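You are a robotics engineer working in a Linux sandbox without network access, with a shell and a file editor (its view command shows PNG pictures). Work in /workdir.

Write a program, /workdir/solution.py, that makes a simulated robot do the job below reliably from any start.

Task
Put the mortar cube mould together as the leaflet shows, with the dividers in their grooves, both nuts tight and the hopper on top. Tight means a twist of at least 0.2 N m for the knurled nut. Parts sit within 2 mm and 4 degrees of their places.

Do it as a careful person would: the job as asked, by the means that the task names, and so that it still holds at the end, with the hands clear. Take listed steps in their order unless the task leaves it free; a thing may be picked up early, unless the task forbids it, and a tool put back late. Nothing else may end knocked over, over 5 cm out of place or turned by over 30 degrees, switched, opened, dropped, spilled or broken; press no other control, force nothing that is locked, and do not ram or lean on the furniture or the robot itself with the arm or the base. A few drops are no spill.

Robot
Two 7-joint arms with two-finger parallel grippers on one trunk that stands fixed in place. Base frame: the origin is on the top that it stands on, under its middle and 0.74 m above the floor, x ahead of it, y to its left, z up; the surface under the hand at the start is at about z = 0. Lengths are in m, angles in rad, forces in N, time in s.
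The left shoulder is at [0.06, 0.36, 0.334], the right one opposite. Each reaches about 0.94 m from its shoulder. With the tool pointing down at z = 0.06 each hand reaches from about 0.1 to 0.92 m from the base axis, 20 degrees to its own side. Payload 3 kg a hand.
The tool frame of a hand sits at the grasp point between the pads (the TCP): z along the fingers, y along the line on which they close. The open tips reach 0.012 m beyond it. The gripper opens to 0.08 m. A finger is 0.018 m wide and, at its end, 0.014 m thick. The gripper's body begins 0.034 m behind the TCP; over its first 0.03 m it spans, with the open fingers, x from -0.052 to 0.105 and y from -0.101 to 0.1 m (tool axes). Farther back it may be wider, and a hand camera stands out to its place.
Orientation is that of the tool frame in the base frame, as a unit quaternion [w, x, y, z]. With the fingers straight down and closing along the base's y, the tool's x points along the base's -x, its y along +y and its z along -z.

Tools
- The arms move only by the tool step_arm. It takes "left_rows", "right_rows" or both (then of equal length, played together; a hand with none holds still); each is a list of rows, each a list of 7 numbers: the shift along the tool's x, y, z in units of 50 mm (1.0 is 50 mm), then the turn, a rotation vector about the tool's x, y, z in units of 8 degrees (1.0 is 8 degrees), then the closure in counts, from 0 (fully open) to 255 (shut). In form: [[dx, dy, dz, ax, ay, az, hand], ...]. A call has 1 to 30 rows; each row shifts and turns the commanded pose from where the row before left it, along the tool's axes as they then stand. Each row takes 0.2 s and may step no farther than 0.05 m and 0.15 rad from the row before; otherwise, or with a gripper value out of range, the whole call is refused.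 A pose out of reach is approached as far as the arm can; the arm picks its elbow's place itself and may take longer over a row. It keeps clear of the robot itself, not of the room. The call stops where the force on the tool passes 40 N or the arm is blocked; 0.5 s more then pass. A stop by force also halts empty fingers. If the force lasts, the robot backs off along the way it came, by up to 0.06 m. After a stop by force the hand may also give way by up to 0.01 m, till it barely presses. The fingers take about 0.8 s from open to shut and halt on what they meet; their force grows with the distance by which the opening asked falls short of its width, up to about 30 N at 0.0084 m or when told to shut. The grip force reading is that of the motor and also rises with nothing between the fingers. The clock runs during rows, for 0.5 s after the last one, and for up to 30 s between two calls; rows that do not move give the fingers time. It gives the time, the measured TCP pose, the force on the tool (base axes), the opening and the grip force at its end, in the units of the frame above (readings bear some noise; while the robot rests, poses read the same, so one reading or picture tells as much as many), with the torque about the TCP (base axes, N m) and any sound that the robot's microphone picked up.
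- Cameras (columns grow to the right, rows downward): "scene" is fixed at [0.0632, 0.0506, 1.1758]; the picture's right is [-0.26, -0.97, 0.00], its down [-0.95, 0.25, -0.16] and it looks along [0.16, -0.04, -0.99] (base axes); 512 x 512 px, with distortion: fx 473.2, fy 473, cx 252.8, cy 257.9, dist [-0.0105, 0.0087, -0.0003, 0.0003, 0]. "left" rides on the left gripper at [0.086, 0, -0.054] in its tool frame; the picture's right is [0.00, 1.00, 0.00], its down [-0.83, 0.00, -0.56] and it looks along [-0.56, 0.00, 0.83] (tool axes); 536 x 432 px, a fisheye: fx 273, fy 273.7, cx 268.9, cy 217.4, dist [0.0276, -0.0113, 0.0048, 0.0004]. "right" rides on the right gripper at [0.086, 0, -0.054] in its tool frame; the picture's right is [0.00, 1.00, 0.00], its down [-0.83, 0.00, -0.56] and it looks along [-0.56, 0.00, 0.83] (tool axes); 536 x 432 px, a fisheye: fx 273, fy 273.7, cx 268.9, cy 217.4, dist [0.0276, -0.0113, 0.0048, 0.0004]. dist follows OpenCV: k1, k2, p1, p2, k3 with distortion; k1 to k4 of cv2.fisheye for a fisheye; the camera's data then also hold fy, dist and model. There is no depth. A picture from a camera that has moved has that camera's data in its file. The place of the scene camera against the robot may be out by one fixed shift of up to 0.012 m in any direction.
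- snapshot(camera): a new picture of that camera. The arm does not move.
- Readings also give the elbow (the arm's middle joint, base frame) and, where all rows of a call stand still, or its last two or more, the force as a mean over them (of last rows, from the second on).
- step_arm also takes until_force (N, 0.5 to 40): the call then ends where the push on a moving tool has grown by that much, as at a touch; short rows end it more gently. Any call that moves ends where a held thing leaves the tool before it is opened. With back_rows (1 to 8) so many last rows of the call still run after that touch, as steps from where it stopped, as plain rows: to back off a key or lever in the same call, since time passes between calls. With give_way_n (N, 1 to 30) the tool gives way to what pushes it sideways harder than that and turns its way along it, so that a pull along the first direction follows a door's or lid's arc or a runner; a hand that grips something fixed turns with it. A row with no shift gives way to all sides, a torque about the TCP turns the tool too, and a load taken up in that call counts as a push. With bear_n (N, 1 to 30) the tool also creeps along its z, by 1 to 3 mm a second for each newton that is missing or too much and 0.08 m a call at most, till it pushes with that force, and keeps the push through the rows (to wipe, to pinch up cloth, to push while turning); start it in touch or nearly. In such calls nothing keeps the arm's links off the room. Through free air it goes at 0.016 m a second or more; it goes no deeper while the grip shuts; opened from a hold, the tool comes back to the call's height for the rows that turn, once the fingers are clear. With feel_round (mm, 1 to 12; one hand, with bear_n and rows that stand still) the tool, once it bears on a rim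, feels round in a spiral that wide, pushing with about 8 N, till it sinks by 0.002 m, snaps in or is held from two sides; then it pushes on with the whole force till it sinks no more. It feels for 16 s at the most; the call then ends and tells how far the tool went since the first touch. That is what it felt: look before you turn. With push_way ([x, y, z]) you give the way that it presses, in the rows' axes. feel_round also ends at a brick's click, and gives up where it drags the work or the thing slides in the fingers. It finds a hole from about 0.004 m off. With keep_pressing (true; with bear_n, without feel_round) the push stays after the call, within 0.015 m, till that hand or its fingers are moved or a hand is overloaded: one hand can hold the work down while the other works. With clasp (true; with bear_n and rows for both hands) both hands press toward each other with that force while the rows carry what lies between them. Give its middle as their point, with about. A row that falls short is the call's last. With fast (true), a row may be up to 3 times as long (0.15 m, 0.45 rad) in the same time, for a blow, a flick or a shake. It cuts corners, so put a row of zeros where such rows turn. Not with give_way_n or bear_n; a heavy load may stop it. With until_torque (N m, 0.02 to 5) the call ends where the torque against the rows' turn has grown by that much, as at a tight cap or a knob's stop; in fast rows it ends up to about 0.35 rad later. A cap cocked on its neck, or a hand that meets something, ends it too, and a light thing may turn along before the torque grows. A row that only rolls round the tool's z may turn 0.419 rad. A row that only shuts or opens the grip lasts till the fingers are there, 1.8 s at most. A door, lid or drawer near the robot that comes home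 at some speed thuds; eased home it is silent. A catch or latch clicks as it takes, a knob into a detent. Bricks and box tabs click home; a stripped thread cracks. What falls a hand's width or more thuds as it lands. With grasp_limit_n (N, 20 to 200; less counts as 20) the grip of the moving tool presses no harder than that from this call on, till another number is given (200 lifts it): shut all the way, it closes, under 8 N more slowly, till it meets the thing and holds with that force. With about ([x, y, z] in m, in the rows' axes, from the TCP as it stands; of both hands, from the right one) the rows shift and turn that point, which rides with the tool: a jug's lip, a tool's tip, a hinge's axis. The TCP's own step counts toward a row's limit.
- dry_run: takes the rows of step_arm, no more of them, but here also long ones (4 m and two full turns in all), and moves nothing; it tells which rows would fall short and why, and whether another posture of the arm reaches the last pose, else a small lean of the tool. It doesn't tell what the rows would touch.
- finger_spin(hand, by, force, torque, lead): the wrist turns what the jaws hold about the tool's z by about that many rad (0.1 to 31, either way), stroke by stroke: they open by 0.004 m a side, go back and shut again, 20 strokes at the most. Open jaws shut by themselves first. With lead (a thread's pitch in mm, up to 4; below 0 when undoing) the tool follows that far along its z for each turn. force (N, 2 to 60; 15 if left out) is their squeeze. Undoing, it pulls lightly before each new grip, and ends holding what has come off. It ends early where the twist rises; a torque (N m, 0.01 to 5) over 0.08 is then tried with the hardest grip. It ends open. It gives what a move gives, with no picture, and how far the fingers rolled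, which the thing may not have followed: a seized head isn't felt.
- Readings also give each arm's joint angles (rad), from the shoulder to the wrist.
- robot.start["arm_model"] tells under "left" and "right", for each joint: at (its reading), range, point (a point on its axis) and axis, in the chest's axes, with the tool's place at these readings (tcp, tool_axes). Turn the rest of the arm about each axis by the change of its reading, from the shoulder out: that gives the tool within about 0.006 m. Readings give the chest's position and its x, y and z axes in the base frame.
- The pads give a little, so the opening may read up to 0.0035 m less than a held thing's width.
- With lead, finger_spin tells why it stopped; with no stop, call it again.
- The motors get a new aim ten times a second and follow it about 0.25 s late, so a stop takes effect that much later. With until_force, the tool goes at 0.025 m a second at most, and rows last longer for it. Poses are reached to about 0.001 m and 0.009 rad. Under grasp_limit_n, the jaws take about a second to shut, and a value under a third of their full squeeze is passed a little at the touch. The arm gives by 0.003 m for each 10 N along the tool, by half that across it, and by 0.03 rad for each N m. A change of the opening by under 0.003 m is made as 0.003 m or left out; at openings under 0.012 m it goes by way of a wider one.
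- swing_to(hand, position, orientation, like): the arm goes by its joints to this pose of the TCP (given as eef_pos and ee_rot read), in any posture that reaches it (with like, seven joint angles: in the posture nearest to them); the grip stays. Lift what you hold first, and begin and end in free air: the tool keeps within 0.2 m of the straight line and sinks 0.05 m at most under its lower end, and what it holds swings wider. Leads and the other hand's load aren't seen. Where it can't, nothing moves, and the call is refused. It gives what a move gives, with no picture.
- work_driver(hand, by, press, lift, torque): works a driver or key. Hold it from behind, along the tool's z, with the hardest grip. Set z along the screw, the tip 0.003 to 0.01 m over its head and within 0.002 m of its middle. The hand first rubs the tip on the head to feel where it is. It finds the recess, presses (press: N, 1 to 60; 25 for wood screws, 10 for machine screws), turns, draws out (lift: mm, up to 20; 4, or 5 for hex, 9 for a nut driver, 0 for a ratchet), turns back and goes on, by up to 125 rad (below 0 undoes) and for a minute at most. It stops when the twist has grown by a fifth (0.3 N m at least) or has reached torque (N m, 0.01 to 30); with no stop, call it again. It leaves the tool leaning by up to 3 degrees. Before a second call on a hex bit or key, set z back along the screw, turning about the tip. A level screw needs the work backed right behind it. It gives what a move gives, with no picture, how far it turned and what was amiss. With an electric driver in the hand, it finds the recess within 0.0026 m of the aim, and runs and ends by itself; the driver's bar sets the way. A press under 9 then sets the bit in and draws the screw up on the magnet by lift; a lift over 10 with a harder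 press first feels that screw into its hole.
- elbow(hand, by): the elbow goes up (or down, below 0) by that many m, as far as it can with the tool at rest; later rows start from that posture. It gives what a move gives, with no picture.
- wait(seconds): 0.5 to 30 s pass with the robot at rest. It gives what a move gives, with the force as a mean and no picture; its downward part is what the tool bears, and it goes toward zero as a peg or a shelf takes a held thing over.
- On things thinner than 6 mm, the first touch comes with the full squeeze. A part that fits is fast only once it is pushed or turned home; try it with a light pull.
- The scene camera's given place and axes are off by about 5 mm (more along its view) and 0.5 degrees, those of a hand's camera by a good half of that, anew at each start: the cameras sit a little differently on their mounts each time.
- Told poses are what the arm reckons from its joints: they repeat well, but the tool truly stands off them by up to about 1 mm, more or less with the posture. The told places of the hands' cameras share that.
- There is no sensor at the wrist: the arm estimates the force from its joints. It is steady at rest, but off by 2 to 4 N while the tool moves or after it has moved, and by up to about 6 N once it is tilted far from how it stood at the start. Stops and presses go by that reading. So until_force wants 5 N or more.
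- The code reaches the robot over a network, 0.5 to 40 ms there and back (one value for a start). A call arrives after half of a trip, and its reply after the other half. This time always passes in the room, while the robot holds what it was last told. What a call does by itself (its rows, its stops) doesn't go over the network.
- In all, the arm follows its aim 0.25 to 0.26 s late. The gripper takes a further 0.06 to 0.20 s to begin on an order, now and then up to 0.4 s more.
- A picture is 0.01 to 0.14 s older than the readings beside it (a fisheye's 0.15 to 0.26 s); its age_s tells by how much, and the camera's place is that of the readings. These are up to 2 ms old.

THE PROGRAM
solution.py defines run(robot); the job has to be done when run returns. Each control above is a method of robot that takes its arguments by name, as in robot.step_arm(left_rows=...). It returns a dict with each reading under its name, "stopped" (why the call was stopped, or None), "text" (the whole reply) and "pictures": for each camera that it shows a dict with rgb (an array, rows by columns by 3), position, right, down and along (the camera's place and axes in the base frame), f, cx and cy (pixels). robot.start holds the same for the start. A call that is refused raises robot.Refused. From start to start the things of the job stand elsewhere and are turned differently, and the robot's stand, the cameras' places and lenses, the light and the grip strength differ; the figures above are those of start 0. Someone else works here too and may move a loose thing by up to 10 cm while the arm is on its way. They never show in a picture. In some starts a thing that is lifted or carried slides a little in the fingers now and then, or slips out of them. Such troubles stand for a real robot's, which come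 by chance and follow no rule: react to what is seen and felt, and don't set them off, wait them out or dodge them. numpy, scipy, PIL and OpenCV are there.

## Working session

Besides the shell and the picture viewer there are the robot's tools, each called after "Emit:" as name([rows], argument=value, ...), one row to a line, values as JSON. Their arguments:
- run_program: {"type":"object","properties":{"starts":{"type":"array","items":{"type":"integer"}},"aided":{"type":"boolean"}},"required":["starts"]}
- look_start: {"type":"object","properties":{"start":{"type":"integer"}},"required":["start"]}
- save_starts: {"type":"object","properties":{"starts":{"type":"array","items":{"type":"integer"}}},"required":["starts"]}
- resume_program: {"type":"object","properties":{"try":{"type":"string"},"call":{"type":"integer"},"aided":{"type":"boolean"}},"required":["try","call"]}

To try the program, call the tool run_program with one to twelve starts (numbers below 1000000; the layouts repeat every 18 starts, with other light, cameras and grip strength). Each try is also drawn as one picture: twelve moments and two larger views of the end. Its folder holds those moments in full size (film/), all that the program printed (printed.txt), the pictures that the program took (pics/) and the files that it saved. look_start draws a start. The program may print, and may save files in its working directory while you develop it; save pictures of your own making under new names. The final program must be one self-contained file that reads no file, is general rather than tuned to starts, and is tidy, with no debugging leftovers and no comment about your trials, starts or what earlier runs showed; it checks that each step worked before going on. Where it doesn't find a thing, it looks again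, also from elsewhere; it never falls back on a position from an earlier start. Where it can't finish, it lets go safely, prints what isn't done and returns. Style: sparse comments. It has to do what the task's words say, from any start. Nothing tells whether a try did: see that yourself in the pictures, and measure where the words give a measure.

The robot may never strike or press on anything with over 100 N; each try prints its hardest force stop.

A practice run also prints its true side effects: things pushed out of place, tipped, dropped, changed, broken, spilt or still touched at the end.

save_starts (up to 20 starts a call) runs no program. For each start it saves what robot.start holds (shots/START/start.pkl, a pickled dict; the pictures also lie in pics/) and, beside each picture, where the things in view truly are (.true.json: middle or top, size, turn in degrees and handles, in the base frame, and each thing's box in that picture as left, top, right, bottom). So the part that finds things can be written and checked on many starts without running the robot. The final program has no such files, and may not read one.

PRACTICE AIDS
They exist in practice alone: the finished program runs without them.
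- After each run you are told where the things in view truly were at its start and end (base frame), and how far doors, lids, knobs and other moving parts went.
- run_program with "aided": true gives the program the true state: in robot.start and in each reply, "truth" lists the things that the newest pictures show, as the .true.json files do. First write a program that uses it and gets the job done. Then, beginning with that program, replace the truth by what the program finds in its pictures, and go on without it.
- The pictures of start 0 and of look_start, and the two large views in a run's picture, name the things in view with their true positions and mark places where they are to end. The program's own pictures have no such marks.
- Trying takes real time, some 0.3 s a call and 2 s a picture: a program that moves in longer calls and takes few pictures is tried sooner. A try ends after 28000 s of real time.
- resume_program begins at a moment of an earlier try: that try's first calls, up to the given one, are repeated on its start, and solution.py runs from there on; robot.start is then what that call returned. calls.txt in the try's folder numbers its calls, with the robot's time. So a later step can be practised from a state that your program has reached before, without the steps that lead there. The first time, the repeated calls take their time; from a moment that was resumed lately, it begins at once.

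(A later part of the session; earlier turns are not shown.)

```bash
cd /workdir && wc -l src/*.py exp/*.py && cat src/a_geom.py src/b_shapes.py
```

```text
  158 src/a_geom.py
  137 src/b_shapes.py
  238 src/c_view.py
  152 src/d_arm.py
  233 src/e_robot.py
   33 exp/dev.py
   50 exp/dims.py
   17 exp/e1.py
   46 exp/e2.py
   51 exp/e3.py
   17 exp/e4.py
   59 exp/lib0.py
   28 exp/rec.py
   43 exp/shapes_dev.py
   14 exp/t_e4.py
   31 exp/t_kin.py
   28 exp/t_mast.py
   30 exp/zoom.py
 1365 total
"""Assembles the six-gang mortar cube mould with two arms and their hand cameras."""
import itertools

import cv2
import numpy as np
from scipy.spatial import cKDTree
from scipy.spatial.transform import Rotation

MM = 1e-3
DEG = np.pi / 180
HANDS = ("left", "right")


# ---------------------------------------------------------------- frames

def rot(v):
    return cv2.Rodrigues(np.array(v, float))[0]


def rotvec(R):
    return Rotation.from_matrix(R[:3, :3]).as_rotvec()


def frame(p=(0, 0, 0), R=None):
    T = np.eye(4)
    T[:3, 3] = p
    if R is not None:
        T[:3, :3] = R
    return T


def flat(x, y, z=0.0, yaw=0.0):
    return frame((x, y, z), rot((0, 0, yaw)))


def inv(T):
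    return frame(-T[:3, :3].T @ T[:3, 3], T[:3, :3].T)


def apply(T, P):
    return np.asarray(P, float) @ T[:3, :3].T + T[:3, 3]


def nudge(v):
    return frame(v[:3], rot(v[3:]))


def shifted(T, d):
    return frame(d) @ T


def raised(T, dz):
    return frame((0, 0, dz)) @ T


def yaw_of(T):
    return np.arctan2(T[1, 0], T[0, 0])


def tilt_of(T):
    return np.arccos(np.clip(T[2, 2], -1, 1))


def wrap(a, period=2 * np.pi):
    return (a + period / 2) % period - period / 2


def apart(A, B):
    return np.linalg.norm(A[:3, 3] - B[:3, 3]), np.linalg.norm(rotvec(A[:3, :3].T @ B[:3, :3]))


def between(A, B, s):
    turn = rotvec(A[:3, :3].T @ B[:3, :3])
    return frame(A[:3, 3] + s * (B[:3, 3] - A[:3, 3]), A[:3, :3] @ rot(s * turn))


def unit(v):
    return v / (np.linalg.norm(v, axis=-1, keepdims=True) + 1e-12)


HALF_TURN = flat(0, 0, 0, np.pi)
DOWN = frame(R=np.diag([-1.0, 1.0, -1.0]))


def pitched(a):
    return frame(R=rot((0, a, 0)))


class Shape:
    """Boxes (for sight lines and clearance) and edges (for fitting) of a rigid thing, given in mm."""

    def __init__(self, spacing=2.0):
        self.spacing = spacing
        self.boxes = np.zeros((0, 2, 3))
        self.points = np.zeros((0, 3))
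        self.tangents = np.zeros((0, 3))
        self.edge_ids = np.zeros(0, int)
        self.radii = np.zeros(0)
        self.hull = None

    def bounds(self):
        return np.array([[self.boxes[:, 0].min(0), self.boxes[:, 1].max(0)]]) if self.hull is None else self.hull

    def box(self, x, y, z):
        corners = np.sort(np.array([x, y, z], float).T, axis=0) * MM
        self.boxes = np.concatenate([self.boxes, corners[None]])

    def _add(self, points, tangents, radius=0.0):
        n = len(points)
        self.points = np.vstack([self.points, points * MM])
        self.tangents = np.vstack([self.tangents, unit(np.broadcast_to(tangents, (n, 3)))])
        self.edge_ids = np.r_[self.edge_ids, np.full(n, self.edge_ids.max(initial=-1) + 1)]
        self.radii = np.r_[self.radii, np.full(n, radius * MM)]

    def line(self, a, b, radius=0.0):
        a, b = np.array(a, float), np.array(b, float)
        n = max(1, int(np.linalg.norm(b - a) / self.spacing - 0.37))
        self._add(a + np.outer((np.arange(n) + 1) / (n + 1), b - a), b - a, radius)

    def loop(self, outline, z):
        for a, b in zip(outline, outline[1:] + outline[:1]):
            self.line((*a, z), (*b, z))

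    def prism(self, outline, z0, z1):
        self.loop(outline, z0)
        self.loop(outline, z1)
        for p in outline:
            self.line((*p, z0), (*p, z1))

    def ring(self, x, y, z, r):
        n = max(14, int(2 * np.pi * r / self.spacing))
        a = np.arange(n) * 2 * np.pi / n
        self._add(np.c_[x + r * np.cos(a), y + r * np.sin(a), np.full(n, z)],
                  np.c_[-np.sin(a), np.cos(a), np.zeros(n)])

    def rod(self, x, y, z0, z1, r):
        for side in (r, -r):
            self.line((x, y, z0), (x, y, z1), side)

    def outline_from(self, eye):
        """Edge points, with those of round rods moved to the outline seen from eye."""
        sight = self.points - eye
        return self.points + self.radii[:, None] * unit(np.cross(self.tangents, sight))


def rectangle(a, b):
    return [(a, b), (-a, b), (-a, -b), (a, -b)]


def hidden_by(boxes, T, eye, P, shrink=0.25 * MM):
    """Which points lie behind one of the boxes, whose frame is T."""
    back = inv(T)
    e = apply(back, eye)
    d = apply(back, P) - e
    d = 1 / np.where(np.abs(d) < 1e-9, 1e-9, d)[:, None]
    t0, t1 = (boxes[:, 0] + shrink - e) * d, (boxes[:, 1] - shrink - e) * d
    near, far = np.minimum(t0, t1).max(2), np.maximum(t0, t1).min(2)
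    return ((near < far) & (far > 0) & (near < 1)).any(1)


# ---------------------------------------------------------------- the kit and the hand, in mm

PLATE = 15
STUD_X, STUD_TOP, DOWEL_Y, DOWEL_TOP = 98, 76, 54, 28
WALL_HEIGHT = 40
GROOVES = (-72, -24, 24, 72)
RACK_SLOTS = (-57, -19, 19, 57)
RACK_FLOOR = 6
SHEET = (420, 297)
SHEET_LEAN = 54 * DEG


def base_shape():
    s = Shape()
    s.box((-118.9, 118.9), (-74.2, 74.2), (0, PLATE))
    s.loop(rectangle(118.9, 74.2), PLATE)
    s.loop(rectangle(119.6, 74.8), 0.3)
    for x in (STUD_X, -STUD_X):
        s.rod(x, 0, PLATE + 1, STUD_TOP - 1, 2.85)
        s.box((x - 2.1, x + 2.1), (-2.1, 2.1), (PLATE, STUD_TOP))
        for y in (DOWEL_Y, -DOWEL_Y):
            s.rod(x, y, PLATE, DOWEL_TOP - 3, 2.9)
            s.ring(x, y, DOWEL_TOP, 1.7)
            s.box((x - 2, x + 2), (y - 2, y + 2), (PLATE, DOWEL_TOP - 2))
    s.hull = s.boxes + np.array([[-1, -1, 0], [1, 1, 0]]) * MM
    return s


def wall_shape(two_sided):
    s = Shape()
    face = [(-109, 7)] + [p for g in GROOVES for p in ((g - 4.45, 7), (g - 4.45, 4), (g + 4.45, 4), (g + 4.45, 7))]
    face.append((109, 7))
    s.prism(face + ([(-x, -y) for x, y in face] if two_sided else [(109, -7), (-109, -7)]), 0, WALL_HEIGHT)
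    s.box((-109, 109), (-4 if two_sided else -7, 4), (0, WALL_HEIGHT))
    for a, b in zip([-109] + [g + 4.45 for g in GROOVES], [g - 4.45 for g in GROOVES] + [109]):
        s.box((a, b), (-7, 7), (0, WALL_HEIGHT))
    for x in (STUD_X, -STUD_X):
        s.ring(x, 0, WALL_HEIGHT, 3.25)
    return s


def divider_shape():
    s = Shape(1.5)
    s.box((-22.3, 22.3), (-3.85, 3.85), (0, 40))
    s.prism(rectangle(22.3, 3.85), 0, 40)
    return s


def rack_shape():
    s = Shape()
    s.box((-29.8, 29.8), (-77.9, 77.9), (0, RACK_FLOOR))
    s.loop(rectangle(29.8, 77.9), 0)
    for a, b in zip([-77.9] + [y + 4.5 for y in RACK_SLOTS], [y - 4.5 for y in RACK_SLOTS] + [77.9]):
        s.box((-29.8, 29.8), (a, b), (0, 18))
        s.loop([(29.8, a), (29.8, b), (-29.8, b), (-29.8, a)], 18)
    return s


def clamp_shape():
    s = Shape()
    s.box((-68.3, 68.3), (-10, 10), (8, 18))
    s.loop(rectangle(68.3, 10), 18)
    s.ring(0, 0, 18, 3.25)
    for p in rectangle(68.3, 10):
        s.line((*p, 0), (*p, 18))
    for e in (1, -1):
        s.box((e * 62.3, e * 68.3), (-10, 10), (0, 18))
        s.line((-62.3, e * 10, 8), (62.3, e * 10, 8))
        s.loop([(e * 62.3, 10), (e * 68.3, 10), (e * 68.3, -10), (e * 62.3, -10)], 0)
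    s.hull = s.boxes
    return s


def nut_shape():
    s, r = Shape(1.5), 13.2
    s.ring(0, 0, 17, r - 0.3)
    s.ring(0, 0, 0.3, r - 0.3)
    s.ring(0, 0, 17, 3)
    s.rod(0, 0, 1, 16, r)
    for a in np.arange(15, 90, 15) * DEG:
        x, y = (r - 0.3) * np.cos(a), (r - 0.3) * np.sin(a)
        s.box((-x, x), (-y, y), (0.3, 17))
    return s


def hopper_shape():
    s = Shape()
    s.prism(rectangle(71, 50), 10, 39)
    s.prism(rectangle(68.1, 47), 7, 39)
    s.loop(rectangle(83, 64.7), 10)
    for e in (1, -1):
        s.box((e * 68.1, e * 71), (-50, 50), (7, 39))
        s.box((-71, 71), (e * 47, e * 50), (7, 39))
        s.box((e * 68.1, e * 83), (-64.7, 64.7), (7, 10))
        s.box((-83, 83), (e * 47, e * 64.7), (7, 10))
        s.box((-83, 83), (e * 62.5, e * 64.7), (0, 10))
        s.line((-83, e * 65.3, 0), (83, e * 65.3, 0))
        s.line((e * 83, -62, 7), (e * 83, 62, 7))
    s.hull = s.boxes
    return s


def leaflet_shape():
    """The sheet on its stand: x runs from its foot to the back; the stand is taken as stairs."""
    s = Shape(4.0)
    w, back, top = SHEET[0] / 2, SHEET[1] * np.cos(SHEET_LEAN), SHEET[1] * np.sin(SHEET_LEAN)
    corners = [(0, -w, 3), (0, w, 3), (back, w, top + 3), (back, -w, top + 3)]
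    for a, b in zip(corners, corners[1:] + corners[:1]):
        s.line(a, b)
    for k in np.arange(1, 12) / 12:
        s.box((k * back + 4, back), (-w + 2, w - 2), (0, k * top))
    return s


SHAPES = {"base": base_shape(), "middle wall": wall_shape(True), "side wall": wall_shape(False),
          "divider": divider_shape(), "rack": rack_shape(), "clamp bar": clamp_shape(), "nut": nut_shape(),
          "hopper": hopper_shape(), "leaflet": leaflet_shape()}


def boxes_of(*rows):
    s = Shape()
    for row in rows:
        s.box(*row)
    return s.boxes


# A finger from its pad outward: half width, from and to along the closing line, from and to along the tool.
FINGER = [(9, 0, 15, -12, 12), (10, 6, 22, -24, -4), (11, 10, 28, -40, -18), (11, 0, 28, -40, -32)]
PALM = boxes_of(((-32, 29), (-104, 104), (-110, -35)))
HAND = boxes_of(((-33, 33), (-103, 103), (-110, -34)), ((-53, 0), (-22, 22), (-90, -34)),
                ((62, 106), (-22, 22), (-85, -34)), ((30, 70), (-10, 10), (-100, -55)))
MAST = boxes_of(((-52, 52), (-52, 52), (0, 105)), ((-115, 78), (-32, 32), (95, 138)),
                ((-55, 28), (-28, 28), (130, 300)), ((-95, -5), (-28, 28), (300, 500)),
                ((-180, -45), (-35, 35), (500, 1000)))
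PEDESTAL = boxes_of(((-150, 45), (-96, 96), (0, 16)), ((-135, 55), (-72, 72), (0, 95)))
```

```bash
cd /workdir && cat src/c_view.py src/d_arm.py
```

```text
# ---------------------------------------------------------------- pictures and edge fitting

class Thing:
    """A shape at a pose: in the base frame, or in the tool frame of the hand that holds it."""

    def __init__(self, kind, pose, shape=None):
        self.kind, self.pose = kind, pose
        self.shape = shape or SHAPES[kind]
        self.hand = None
        self.seat = None

    @property
    def xy(self):
        return self.pose[:2, 3]


def finger_boxes(opening, margin=0.0):
    fingers = Shape()
    for s in (1, -1):
        for x, y0, y1, z0, z1 in FINGER:
            inner = opening / MM / 2 + y0 - (margin if y0 else 0)
            fingers.box((-x - margin, x + margin), (s * inner, s * (opening / MM / 2 + y1 + margin)),
                        (z0, z1 + margin))
    return fingers.boxes


class View:
    """A picture, its camera and what of the robot is in the way."""

    def __init__(self, picture, trim, tool=None, opening=0.08, balls=None):
        self.rgb = np.asarray(picture["rgb"]).astype(np.float32)
        self.smooth = cv2.GaussianBlur(np.sqrt(self.rgb + 8) * 20, (0, 0), 0.6)
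        self.focal = np.array([picture["f"], picture.get("fy", picture["f"])])
        self.centre = np.array([picture["cx"], picture["cy"]])
        self.dist = np.array(picture.get("dist", np.zeros(5)), float)
        self.fisheye = picture.get("model") == "fisheye"
        u, _, vt = np.linalg.svd(np.array([picture["right"], picture["down"], picture["along"]]).T)
        self.told = frame(picture["position"], u @ vt)
        self.trim, self.tool, self.opening = trim, tool, opening
        self.free = self._free_pixels(balls)

    @property
    def pose(self):
        return self.told @ self.trim

    @property
    def eye(self):
        return self.pose[:3, 3]

    def _free_pixels(self, balls):
        h, w = self.rgb.shape[:2]
        free = np.zeros((h, w), np.uint8)
        free[3:-3, 3:-3] = 1
        if self.fisheye:
            v, u = np.mgrid[:h, :w]
            free[np.hypot(u - w / 2, v - h / 2) > 0.535 * w] = 0
        if balls is not None:
            sight = apply(inv(self.pose), balls[:, :3])
            reach = np.linalg.norm(sight, axis=1)
            for uv, z, d, r in zip(self.project(balls[:, :3]), sight[:, 2], reach, balls[:, 3]):
                if z > 0.15 * d and d > r and np.abs(uv).max() < 3000:
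                    size = self.focal[0] * np.arcsin(r / d) * (1.12 if self.fisheye else (d / z) ** 2)
                    cv2.circle(free, (int(uv[0]), int(uv[1])), int(size), 0, -1)
        return free

    def project(self, P):
        C = apply(inv(self.pose), P)
        k = self.dist
        if self.fisheye:
            r = np.hypot(C[..., 0], C[..., 1]) + 1e-12
            a = np.minimum(np.arctan2(r, C[..., 2]), 1.6)
            b = a * a
            xy = C[..., :2] * (a * (1 + b * (k[0] + b * (k[1] + b * (k[2] + b * k[3])))) / r)[..., None]
        else:
            xy = C[..., :2] / np.maximum(C[..., 2:], 1e-3)
            b = np.minimum((xy * xy).sum(-1, keepdims=True), 1.5)
            xy = xy * (1 + b * (k[0] + b * k[1]))
        return xy * self.focal + self.centre

    def shows(self, P, uv=None):
        """Which points fall on the picture with no part of the robot before them."""
        uv = self.project(P) if uv is None else uv
        h, w = self.free.shape
        u, v = np.clip(uv[:, 0], 0, w - 1).astype(int), np.clip(uv[:, 1], 0, h - 1).astype(int)
        ok = self.free[v, u] > 0
        if self.tool is not None and ok.any():
            boxes = np.concatenate([finger_boxes(self.opening, 1.5), PALM])
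            ok[ok] = ~hidden_by(boxes, self.tool, self.eye, P[ok], 0)
        return ok

    def sample(self, uv, image=None):
        image = self.smooth if image is None else image
        return cv2.remap(image, uv.astype(np.float32), None, cv2.INTER_CUBIC, borderMode=cv2.BORDER_REPLICATE)

    def place(self, thing):
        return self.tool @ thing.pose if thing.hand else thing.pose


class Edges:
    """The edges of a thing that a view should show, and the picture's steps across them."""

    STEP = 0.5

    def __init__(self, view, thing, others=(), reach=4.0, crowd=2.5):
        self.view, self.thing = view, thing
        T, shape = view.place(thing), thing.shape
        local = shape.outline_from(apply(inv(T), view.eye))
        P = apply(T, local)
        uv = view.project(P)
        keep = np.flatnonzero(view.shows(P, uv))
        for other in [thing] + [o for o in others if o is not thing]:
            if len(keep) and len(other.shape.boxes) and (view.tool is not None or not other.hand):
                shrink = 0.25 * MM if other is thing else 0.1 * MM
                keep = keep[~hidden_by(other.shape.boxes, view.place(other), view.eye, P[keep], shrink)]
        along = (view.project(P[keep] + shape.tangents[keep] @ T[:3, :3].T * 1e-4) - uv[keep]) * 1e4
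        length = np.linalg.norm(along, axis=1) * shape.spacing * MM
        along = unit(along)
        normal = along[:, ::-1] * (1, -1)
        good = length > 0.25
        if len(keep) > 1 and crowd:
            i, j = cKDTree(uv[keep]).query_pairs(crowd + min(np.median(length), 6) / 2, output_type="ndarray").T
            gap = uv[keep][j] - uv[keep][i]
            ids = shape.edge_ids[keep]
            close = ((ids[i] != ids[j]) & (np.abs((along[i] * along[j]).sum(1)) > 0.9)
                     & (np.abs((gap * normal[i]).sum(1)) < crowd))
            good[i[close]] = good[j[close]] = False
        self.index = keep[good]
        self.local, self.uv, self.normal = local[self.index], uv[self.index], normal[good]
        self.length = np.minimum(length[good], 4.0)
        self.offsets = np.arange(-reach - 1, reach + 1.01, self.STEP)
        self.strength = np.zeros((len(self.index), len(self.offsets)))
        if len(self.index):
            across = self.uv[:, None] + self.offsets[None, :, None] * self.normal[:, None]
            colour = sum(view.sample(across + s * along[good][:, None]) for s in (-1.2, 0, 1.2)) / 3
            slope = np.gradient(colour, self.STEP, axis=1)
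            grey = slope.mean(2, keepdims=True)
            self.strength = np.sqrt(grey[..., 0] ** 2 + 3 * ((slope - grey) ** 2).mean(2))

    def __len__(self):
        return len(self.index)

    def jacobian(self):
        """Shift of each point across its edge, per step of the thing (own axes) and of the camera."""
        view, T = self.view, self.view.place(self.thing)
        P = apply(T, self.local)
        grad = np.stack([((view.project(P + e * 1e-5) - self.uv) * self.normal).sum(1) for e in np.eye(3)], 1) * 1e5
        own, cam = grad @ T[:3, :3], grad @ view.pose[:3, :3]
        return (np.c_[own, np.cross(self.local, own)],
                -np.c_[cam, np.cross(apply(inv(view.pose), P), cam)])

    def peaks(self, count=3):
        s = self.strength
        a, b, c = s[:, :-2], s[:, 1:-1], s[:, 2:]
        height = np.where((b > a) & (b >= c) & (b > EDGE_FLOOR), b, 0)
        best = np.argsort(-height, axis=1)[:, :count]
        at = self.offsets[1:-1] + self.STEP * 0.5 * (a - c) / np.minimum(a - 2 * b + c, -1e-6)
        return np.take_along_axis(at, best, 1), np.take_along_axis(height, best, 1)

    def support(self, tolerance=1.0):
        """Length in pixels of the edges that are found where they should be."""
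        if not len(self):
            return 0.0
        at, height = self.peaks()
        return float(self.length[((np.abs(at) < tolerance) & (height > 1.3 * EDGE_FLOOR)).any(1)].sum())


EDGE_FLOOR = 2.0


def support(views, thing, others=(), tolerance=1.0):
    """The share of a thing's edges that the views show in place, and their whole length in pixels."""
    edges = [Edges(v, thing, others, 2.5) for v in views]
    total = sum(e.length.sum() for e in edges)
    return sum(e.support(tolerance) for e in edges) / max(total, 1.0), total


def search(views, thing, others, steps, reach):
    """Moves a thing by the one of the steps (six numbers each, own axes) that lays it on most edges."""
    score = np.zeros(len(steps))
    for view in views:
        e = Edges(view, thing, others, reach)
        if not len(e):
            continue
        rows = np.arange(len(e))[::max(1, len(e) // 250)]
        s = e.strength[rows]
        s = s / (s + 6)
        s = s - cv2.blur(s, (13, 1))
        s = cv2.blur(s, (3, 1))
        s[:, [0, -1]] = 0
        at = (steps @ e.jacobian()[0][rows].T - e.offsets[0]) / e.STEP
        at = np.clip(np.rint(at), 0, len(e.offsets) - 1).astype(int)
        score += s[np.arange(len(rows)), at] @ e.length[rows] * len(e) / len(rows)
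    size = np.linalg.norm(steps / (np.abs(steps).max(0) + 1e-9), axis=1)
    thing.pose = thing.pose @ nudge(steps[np.argmax(score * (1 - 0.03 * size ** 2) - 1e-6 * size)])


def grid(*axes):
    """All steps within (range, pitch) on each of six axes; None keeps an axis still."""
    lines = [np.arange(-round(a[0] / a[1]), round(a[0] / a[1]) + 1) * a[1] if a else [0.0] for a in axes]
    return np.stack(np.meshgrid(*lines, indexing="ij"), -1).reshape(-1, 6)


def fit(views, free, others=(), trim_sigma=None, widths=(2.5, 1.5, 1.0)):
    """Lays the edges of things on the pictures' edges; free lists (thing, six standard deviations).

    With trim_sigma, the mount of the views' camera is fitted as well. Returns the covariance."""
    sigma = np.concatenate([s for _, s in free] + [np.zeros(6) if trim_sigma is None else trim_sigma])
    prior = 1 / np.maximum(sigma, 1e-9) ** 2
    scene = list(others) + [t for t, _ in free if t not in others]
    moved = np.zeros(len(sigma))
    H = np.diag(prior)
    for width in widths:
        rows = []
        for view, (k, (thing, _)) in itertools.product(views, enumerate(free)):
            e = Edges(view, thing, scene, 1.5 * width + 1)
            if len(e):
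                J = np.zeros((len(e), len(sigma)))
                J[:, 6 * k:6 * k + 6], J[:, -6:] = e.jacobian()
                rows.append((J, *e.peaks(), e.length / 6))
        if not rows:
            break
        J, at, height, length = (np.concatenate(part) for part in zip(*rows))
        step = np.zeros(len(sigma))
        for scale in width * np.array([1, 1, 0.8, 0.8, 0.6, 0.6, 0.6]):
            miss = at - (J @ step)[:, None]
            weight = height / (height + 6) / (1 + (miss / scale) ** 2) ** 2
            pick = np.arange(len(J)), np.argmax(weight, axis=1)
            w = weight[pick] * length
            H = J.T @ (J * w[:, None]) + np.diag(prior)
            step = np.linalg.solve(H, J.T @ (w * at[pick]) - prior * moved)
        moved += step
        for k, (thing, _) in enumerate(free):
            thing.pose = thing.pose @ nudge(step[6 * k:6 * k + 6])
        if trim_sigma is not None:
            views[0].trim[:] = views[0].trim @ nudge(step[-6:])
    return np.linalg.inv(H)


# ---------------------------------------------------------------- arm kinematics and clearance

UPPER_ARM = np.array([0.0825, 0, 0.316])
FOREARM = np.array([-0.0825, 0, 0.384])
WRIST = np.array([-0.088, 0, 0.207])
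# Balls round the links of the right arm, stretched upright: link, place from its joint, radius.
LINK_BALLS = np.array([
    (0, -0.005, 0, -0.28, 0.08), (0, -0.085, 0, -0.275, 0.075), (0, 0, 0, -0.22, 0.062),
    (1, 0, 0, -0.17, 0.058), (1, 0, 0, -0.12, 0.058), (1, 0, -0.03, -0.06, 0.058), (1, 0, -0.07, 0, 0.06),
    (2, 0, 0, 0, 0.06), (2, 0, 0.07, 0, 0.06), (2, 0, 0.03, 0.06, 0.058), (2, 0, 0, 0.12, 0.058),
    (3, 0, 0, 0.18, 0.058), (3, 0.01, 0.01, 0.24, 0.058), (3, 0.08, 0.055, 0.316, 0.057),
    (4, 0, -0.055, 0, 0.057), (4, 0, 0, 0, 0.057), (4, -0.07, -0.01, 0.07, 0.06),
    (5, 0, 0, -0.24, 0.058), (5, 0, 0.04, -0.18, 0.052), (5, 0, 0.08, -0.13, 0.04), (5, 0, 0.09, -0.07, 0.04),
    (5, 0, 0.07, 0, 0.057),
    (6, 0, 0, 0, 0.052), (6, -0.088, 0, -0.03, 0.05), (6, -0.088, 0, 0.02, 0.048), (6, -0.088, 0, 0.07, 0.048),
    (7, 0, -0.07, -0.06, 0.042), (7, 0, 0, -0.065, 0.052), (7, 0, 0.07, -0.06, 0.042), (7, 0.085, 0, -0.055, 0.03),
    (7, 0, -0.06, -0.12, 0.03), (7, 0, -0.04, -0.01, 0.025), (7, 0, 0.04, -0.01, 0.025)])
LINK = LINK_BALLS[:, 0].astype(int)


def turns(axis, a):
    c, s = np.cos(a), np.sin(a)
    R = np.zeros(np.shape(a) + (3, 3))
    i, j = (axis + 1) % 3, (axis + 2) % 3
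    R[..., axis, axis], R[..., i, i], R[..., j, j], R[..., j, i], R[..., i, j] = 1, c, c, s, -s
    return R


class Chain:
    """Kinematics of one arm; the left one is the mirror image of the right."""

    def __init__(self, model, chest):
        self.shoulder = np.array(model["point"][0]) + chest
        self.mirror = np.array([1, -1 if self.shoulder[1] > 0 else 1, 1])
        self.low, self.high = np.array(model["range"]).T

    def links(self, q):
        """Origins (n, 8, 3) and axes (n, 8, 3, 3) of the pedestal and the links; the last is the tool."""
        q = np.atleast_2d(q)
        R = [np.broadcast_to(np.eye(3), (len(q), 3, 3))]
        for k in range(7):
            R.append(R[-1] @ turns(1 if k % 2 else 2, q[:, k]))
        elbow = R[3] @ UPPER_ARM
        wrist = elbow + R[4] @ FOREARM
        origins = np.stack([0 * elbow] * 4 + [elbow, wrist, wrist, wrist + R[6] @ WRIST], 1)
        return origins * self.mirror + self.shoulder, np.stack(R, 1) * np.outer(self.mirror, self.mirror)

    def tools(self, q):
        p, R = self.links(q)
        T = np.tile(np.eye(4), (len(p), 1, 1))
        T[:, :3, 3], T[:, :3, :3] = p[:, 7], R[:, 7]
        return T

    def balls(self, q):
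        p, R = self.links(q)
        centres = p[:, LINK] + np.einsum("nkij,kj->nki", R[:, LINK], LINK_BALLS[:, 1:4] * self.mirror)
        return np.concatenate([centres, np.broadcast_to(LINK_BALLS[:, 4:], centres.shape[:2] + (1,))], 2)

    def slack(self, q):
        return np.minimum(q - self.low, self.high - q)

    def postures(self, T):
        """Postures that reach a tool pose, spread over the arm's freedom."""
        q7 = np.tile(np.arange(self.low[6], self.high[6], 0.03), 2)
        R6 = (T[:3, :3] * np.outer(self.mirror, self.mirror)) @ turns(2, -q7)
        wrist = (T[:3, 3] - self.shoulder) * self.mirror - R6 @ WRIST
        a, b = np.linalg.norm(UPPER_ARM), np.linalg.norm(FOREARM)
        with np.errstate(invalid="ignore"):
            q4 = (np.arccos(((wrist ** 2).sum(1) - a * a - b * b) / (2 * a * b))
                  + np.arcsin(UPPER_ARM[0] / a) - np.arcsin(FOREARM[0] / b))
            v4 = turns(1, -q4) @ UPPER_ARM + FOREARM
            v6 = np.einsum("nji,nj->ni", R6, wrist)
            q5 = np.arcsin(-v6[:, 1] / v4[:, 0])
        q5[len(q5) // 2:] = wrap(np.pi - q5[len(q5) // 2:])
        q6 = wrap(np.arctan2(v4[:, 0] * np.cos(q5), v4[:, 2]) - np.arctan2(v6[:, 0], v6[:, 2]) - 1.3) + 1.3
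        R3 = R6 @ turns(1, -q6) @ turns(2, -q5) @ turns(1, -q4)
        q1, q3 = np.arctan2(R3[:, 1, 2], R3[:, 0, 2]), np.arctan2(R3[:, 2, 1], -R3[:, 2, 0])
        q2 = np.arccos(np.clip(R3[:, 2, 2], -1, 1))
        q = np.r_[np.c_[q1, q2, q3, q4, q5, q6, q7], np.c_[wrap(q1 + np.pi), -q2, wrap(q3 + np.pi), q4, q5, q6, q7]]
        return q[(self.slack(q) > 0.02).all(1)]

    def follow(self, q, T, pull=None):
        """Takes postures to a nearby tool pose by the least motion; also tells which of them arrive."""
        q = np.array(q, float, ndmin=2)
        for step in range(14):
            p, R = self.links(q)
            axes = np.stack([R[:, k + 1, :, 1 if k % 2 else 2] * (1 if k % 2 else self.mirror[1]) for k in range(7)], 1)
            pivots = np.concatenate([p[:, 1:7], p[:, 7:]], 1)
            J = np.concatenate([np.cross(axes, p[:, 7:] - pivots), 0.3 * axes], 2).transpose(0, 2, 1)
            turn = Rotation.from_matrix(T[:3, :3] @ R[:, 7].transpose(0, 2, 1)).as_rotvec()
            miss = np.c_[T[:3, 3] - p[:, 7], 0.3 * turn]
            size = np.linalg.norm(miss, axis=1)
            if size.max() < 2e-4 and (pull is None or step > 6):
                break
            miss *= np.minimum(1, 0.04 / (size + 1e-9))[:, None]
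            drift = 0 * q if pull is None or step > 6 else np.clip(0.5 * (pull - q), -0.25, 0.25)
            miss -= np.einsum("nij,nj->ni", J, drift)
            gain = np.linalg.solve(J @ J.transpose(0, 2, 1) + 1e-5 * np.eye(6), miss[..., None])
            q = np.clip(q + drift + (J.transpose(0, 2, 1) @ gain)[..., 0], self.low, self.high)
        return q, size < 5e-4


class Obstacles:
    """Turned boxes, each with the room that has to be left round it."""

    def __init__(self):
        self.centres, self.axes = np.zeros((0, 3)), np.zeros((0, 3, 3))
        self.halves, self.margins = np.zeros((0, 3)), np.zeros(0)

    def add(self, boxes, T, margin):
        self.centres = np.r_[self.centres, apply(T, boxes.mean(1))]
        self.axes = np.r_[self.axes, np.tile(T[:3, :3], (len(boxes), 1, 1))]
        self.halves = np.r_[self.halves, (boxes[:, 1] - boxes[:, 0]) / 2]
        self.margins = np.r_[self.margins, np.full(len(boxes), margin)]

    def to_balls(self, balls):
        """The gap left by each row of balls."""
        local = np.einsum("nkmi,mij->nkmj", balls[:, :, None, :3] - self.centres, self.axes, optimize=True)
        gap = np.linalg.norm(np.maximum(np.abs(local) - self.halves, 0), axis=3)
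        return (gap - balls[:, :, 3:] - self.margins).min((1, 2), initial=1.0)

    def to_boxes(self, boxes, poses):
        """The gap left by the boxes at each of the poses, by separating axes."""
        R = poses[:, :3, :3]
        mid, half = boxes.mean(1), (boxes[:, 1] - boxes[:, 0]) / 2
        offset = self.centres - (np.einsum("nij,kj->nki", R, mid) + poses[:, None, :3, 3])[:, :, None]
        span = (np.einsum("nij,kj->nki", np.abs(R), half)[:, :, None]
                + np.einsum("mij,mj->mi", np.abs(self.axes), self.halves))
        n, k, m = np.nonzero((np.abs(offset) - span).max(3) < 0.05)
        t = np.einsum("pi,pij->pj", offset[n, k, m], R[n])
        B = np.einsum("pia,pij->paj", self.axes[m], R[n])
        A = np.broadcast_to(np.eye(3), B.shape)
        L = np.concatenate([A, B, np.cross(A[:, :, None], B[:, None]).reshape(-1, 9, 3)], 1)
        size = np.linalg.norm(L, axis=2)
        gap = (np.abs(np.einsum("pli,pi->pl", L, t)) - np.einsum("pli,pi->pl", np.abs(L), half[k])
               - np.einsum("pla,pa->pl", np.abs(np.einsum("pli,pai->pla", L, B)), self.halves[m]))
        gap = np.where(size > 1e-3, gap / np.maximum(size, 1e-3), -1).max(1, initial=-1) - self.margins[m]
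        least = np.full(len(poses), 0.04)
        np.minimum.at(least, n, gap)
        return least


def ball_gaps(a, b):
    return (np.linalg.norm(a[:, :, None, :3] - b[:, None, :, :3], axis=3) - a[:, :, None, 3] - b[:, None, :, 3]).min((1, 2))


def boxes_to_balls(boxes, poses, balls):
    local = np.einsum("nki,nij->nkj", balls[..., :3] - poses[:, None, :3, 3], poses[:, :3, :3])[:, :, None]
    gap = np.linalg.norm(np.maximum(np.maximum(boxes[:, 0] - local, local - boxes[:, 1]), 0), axis=3)
    return (gap - balls[..., 3:]).min((1, 2))
```

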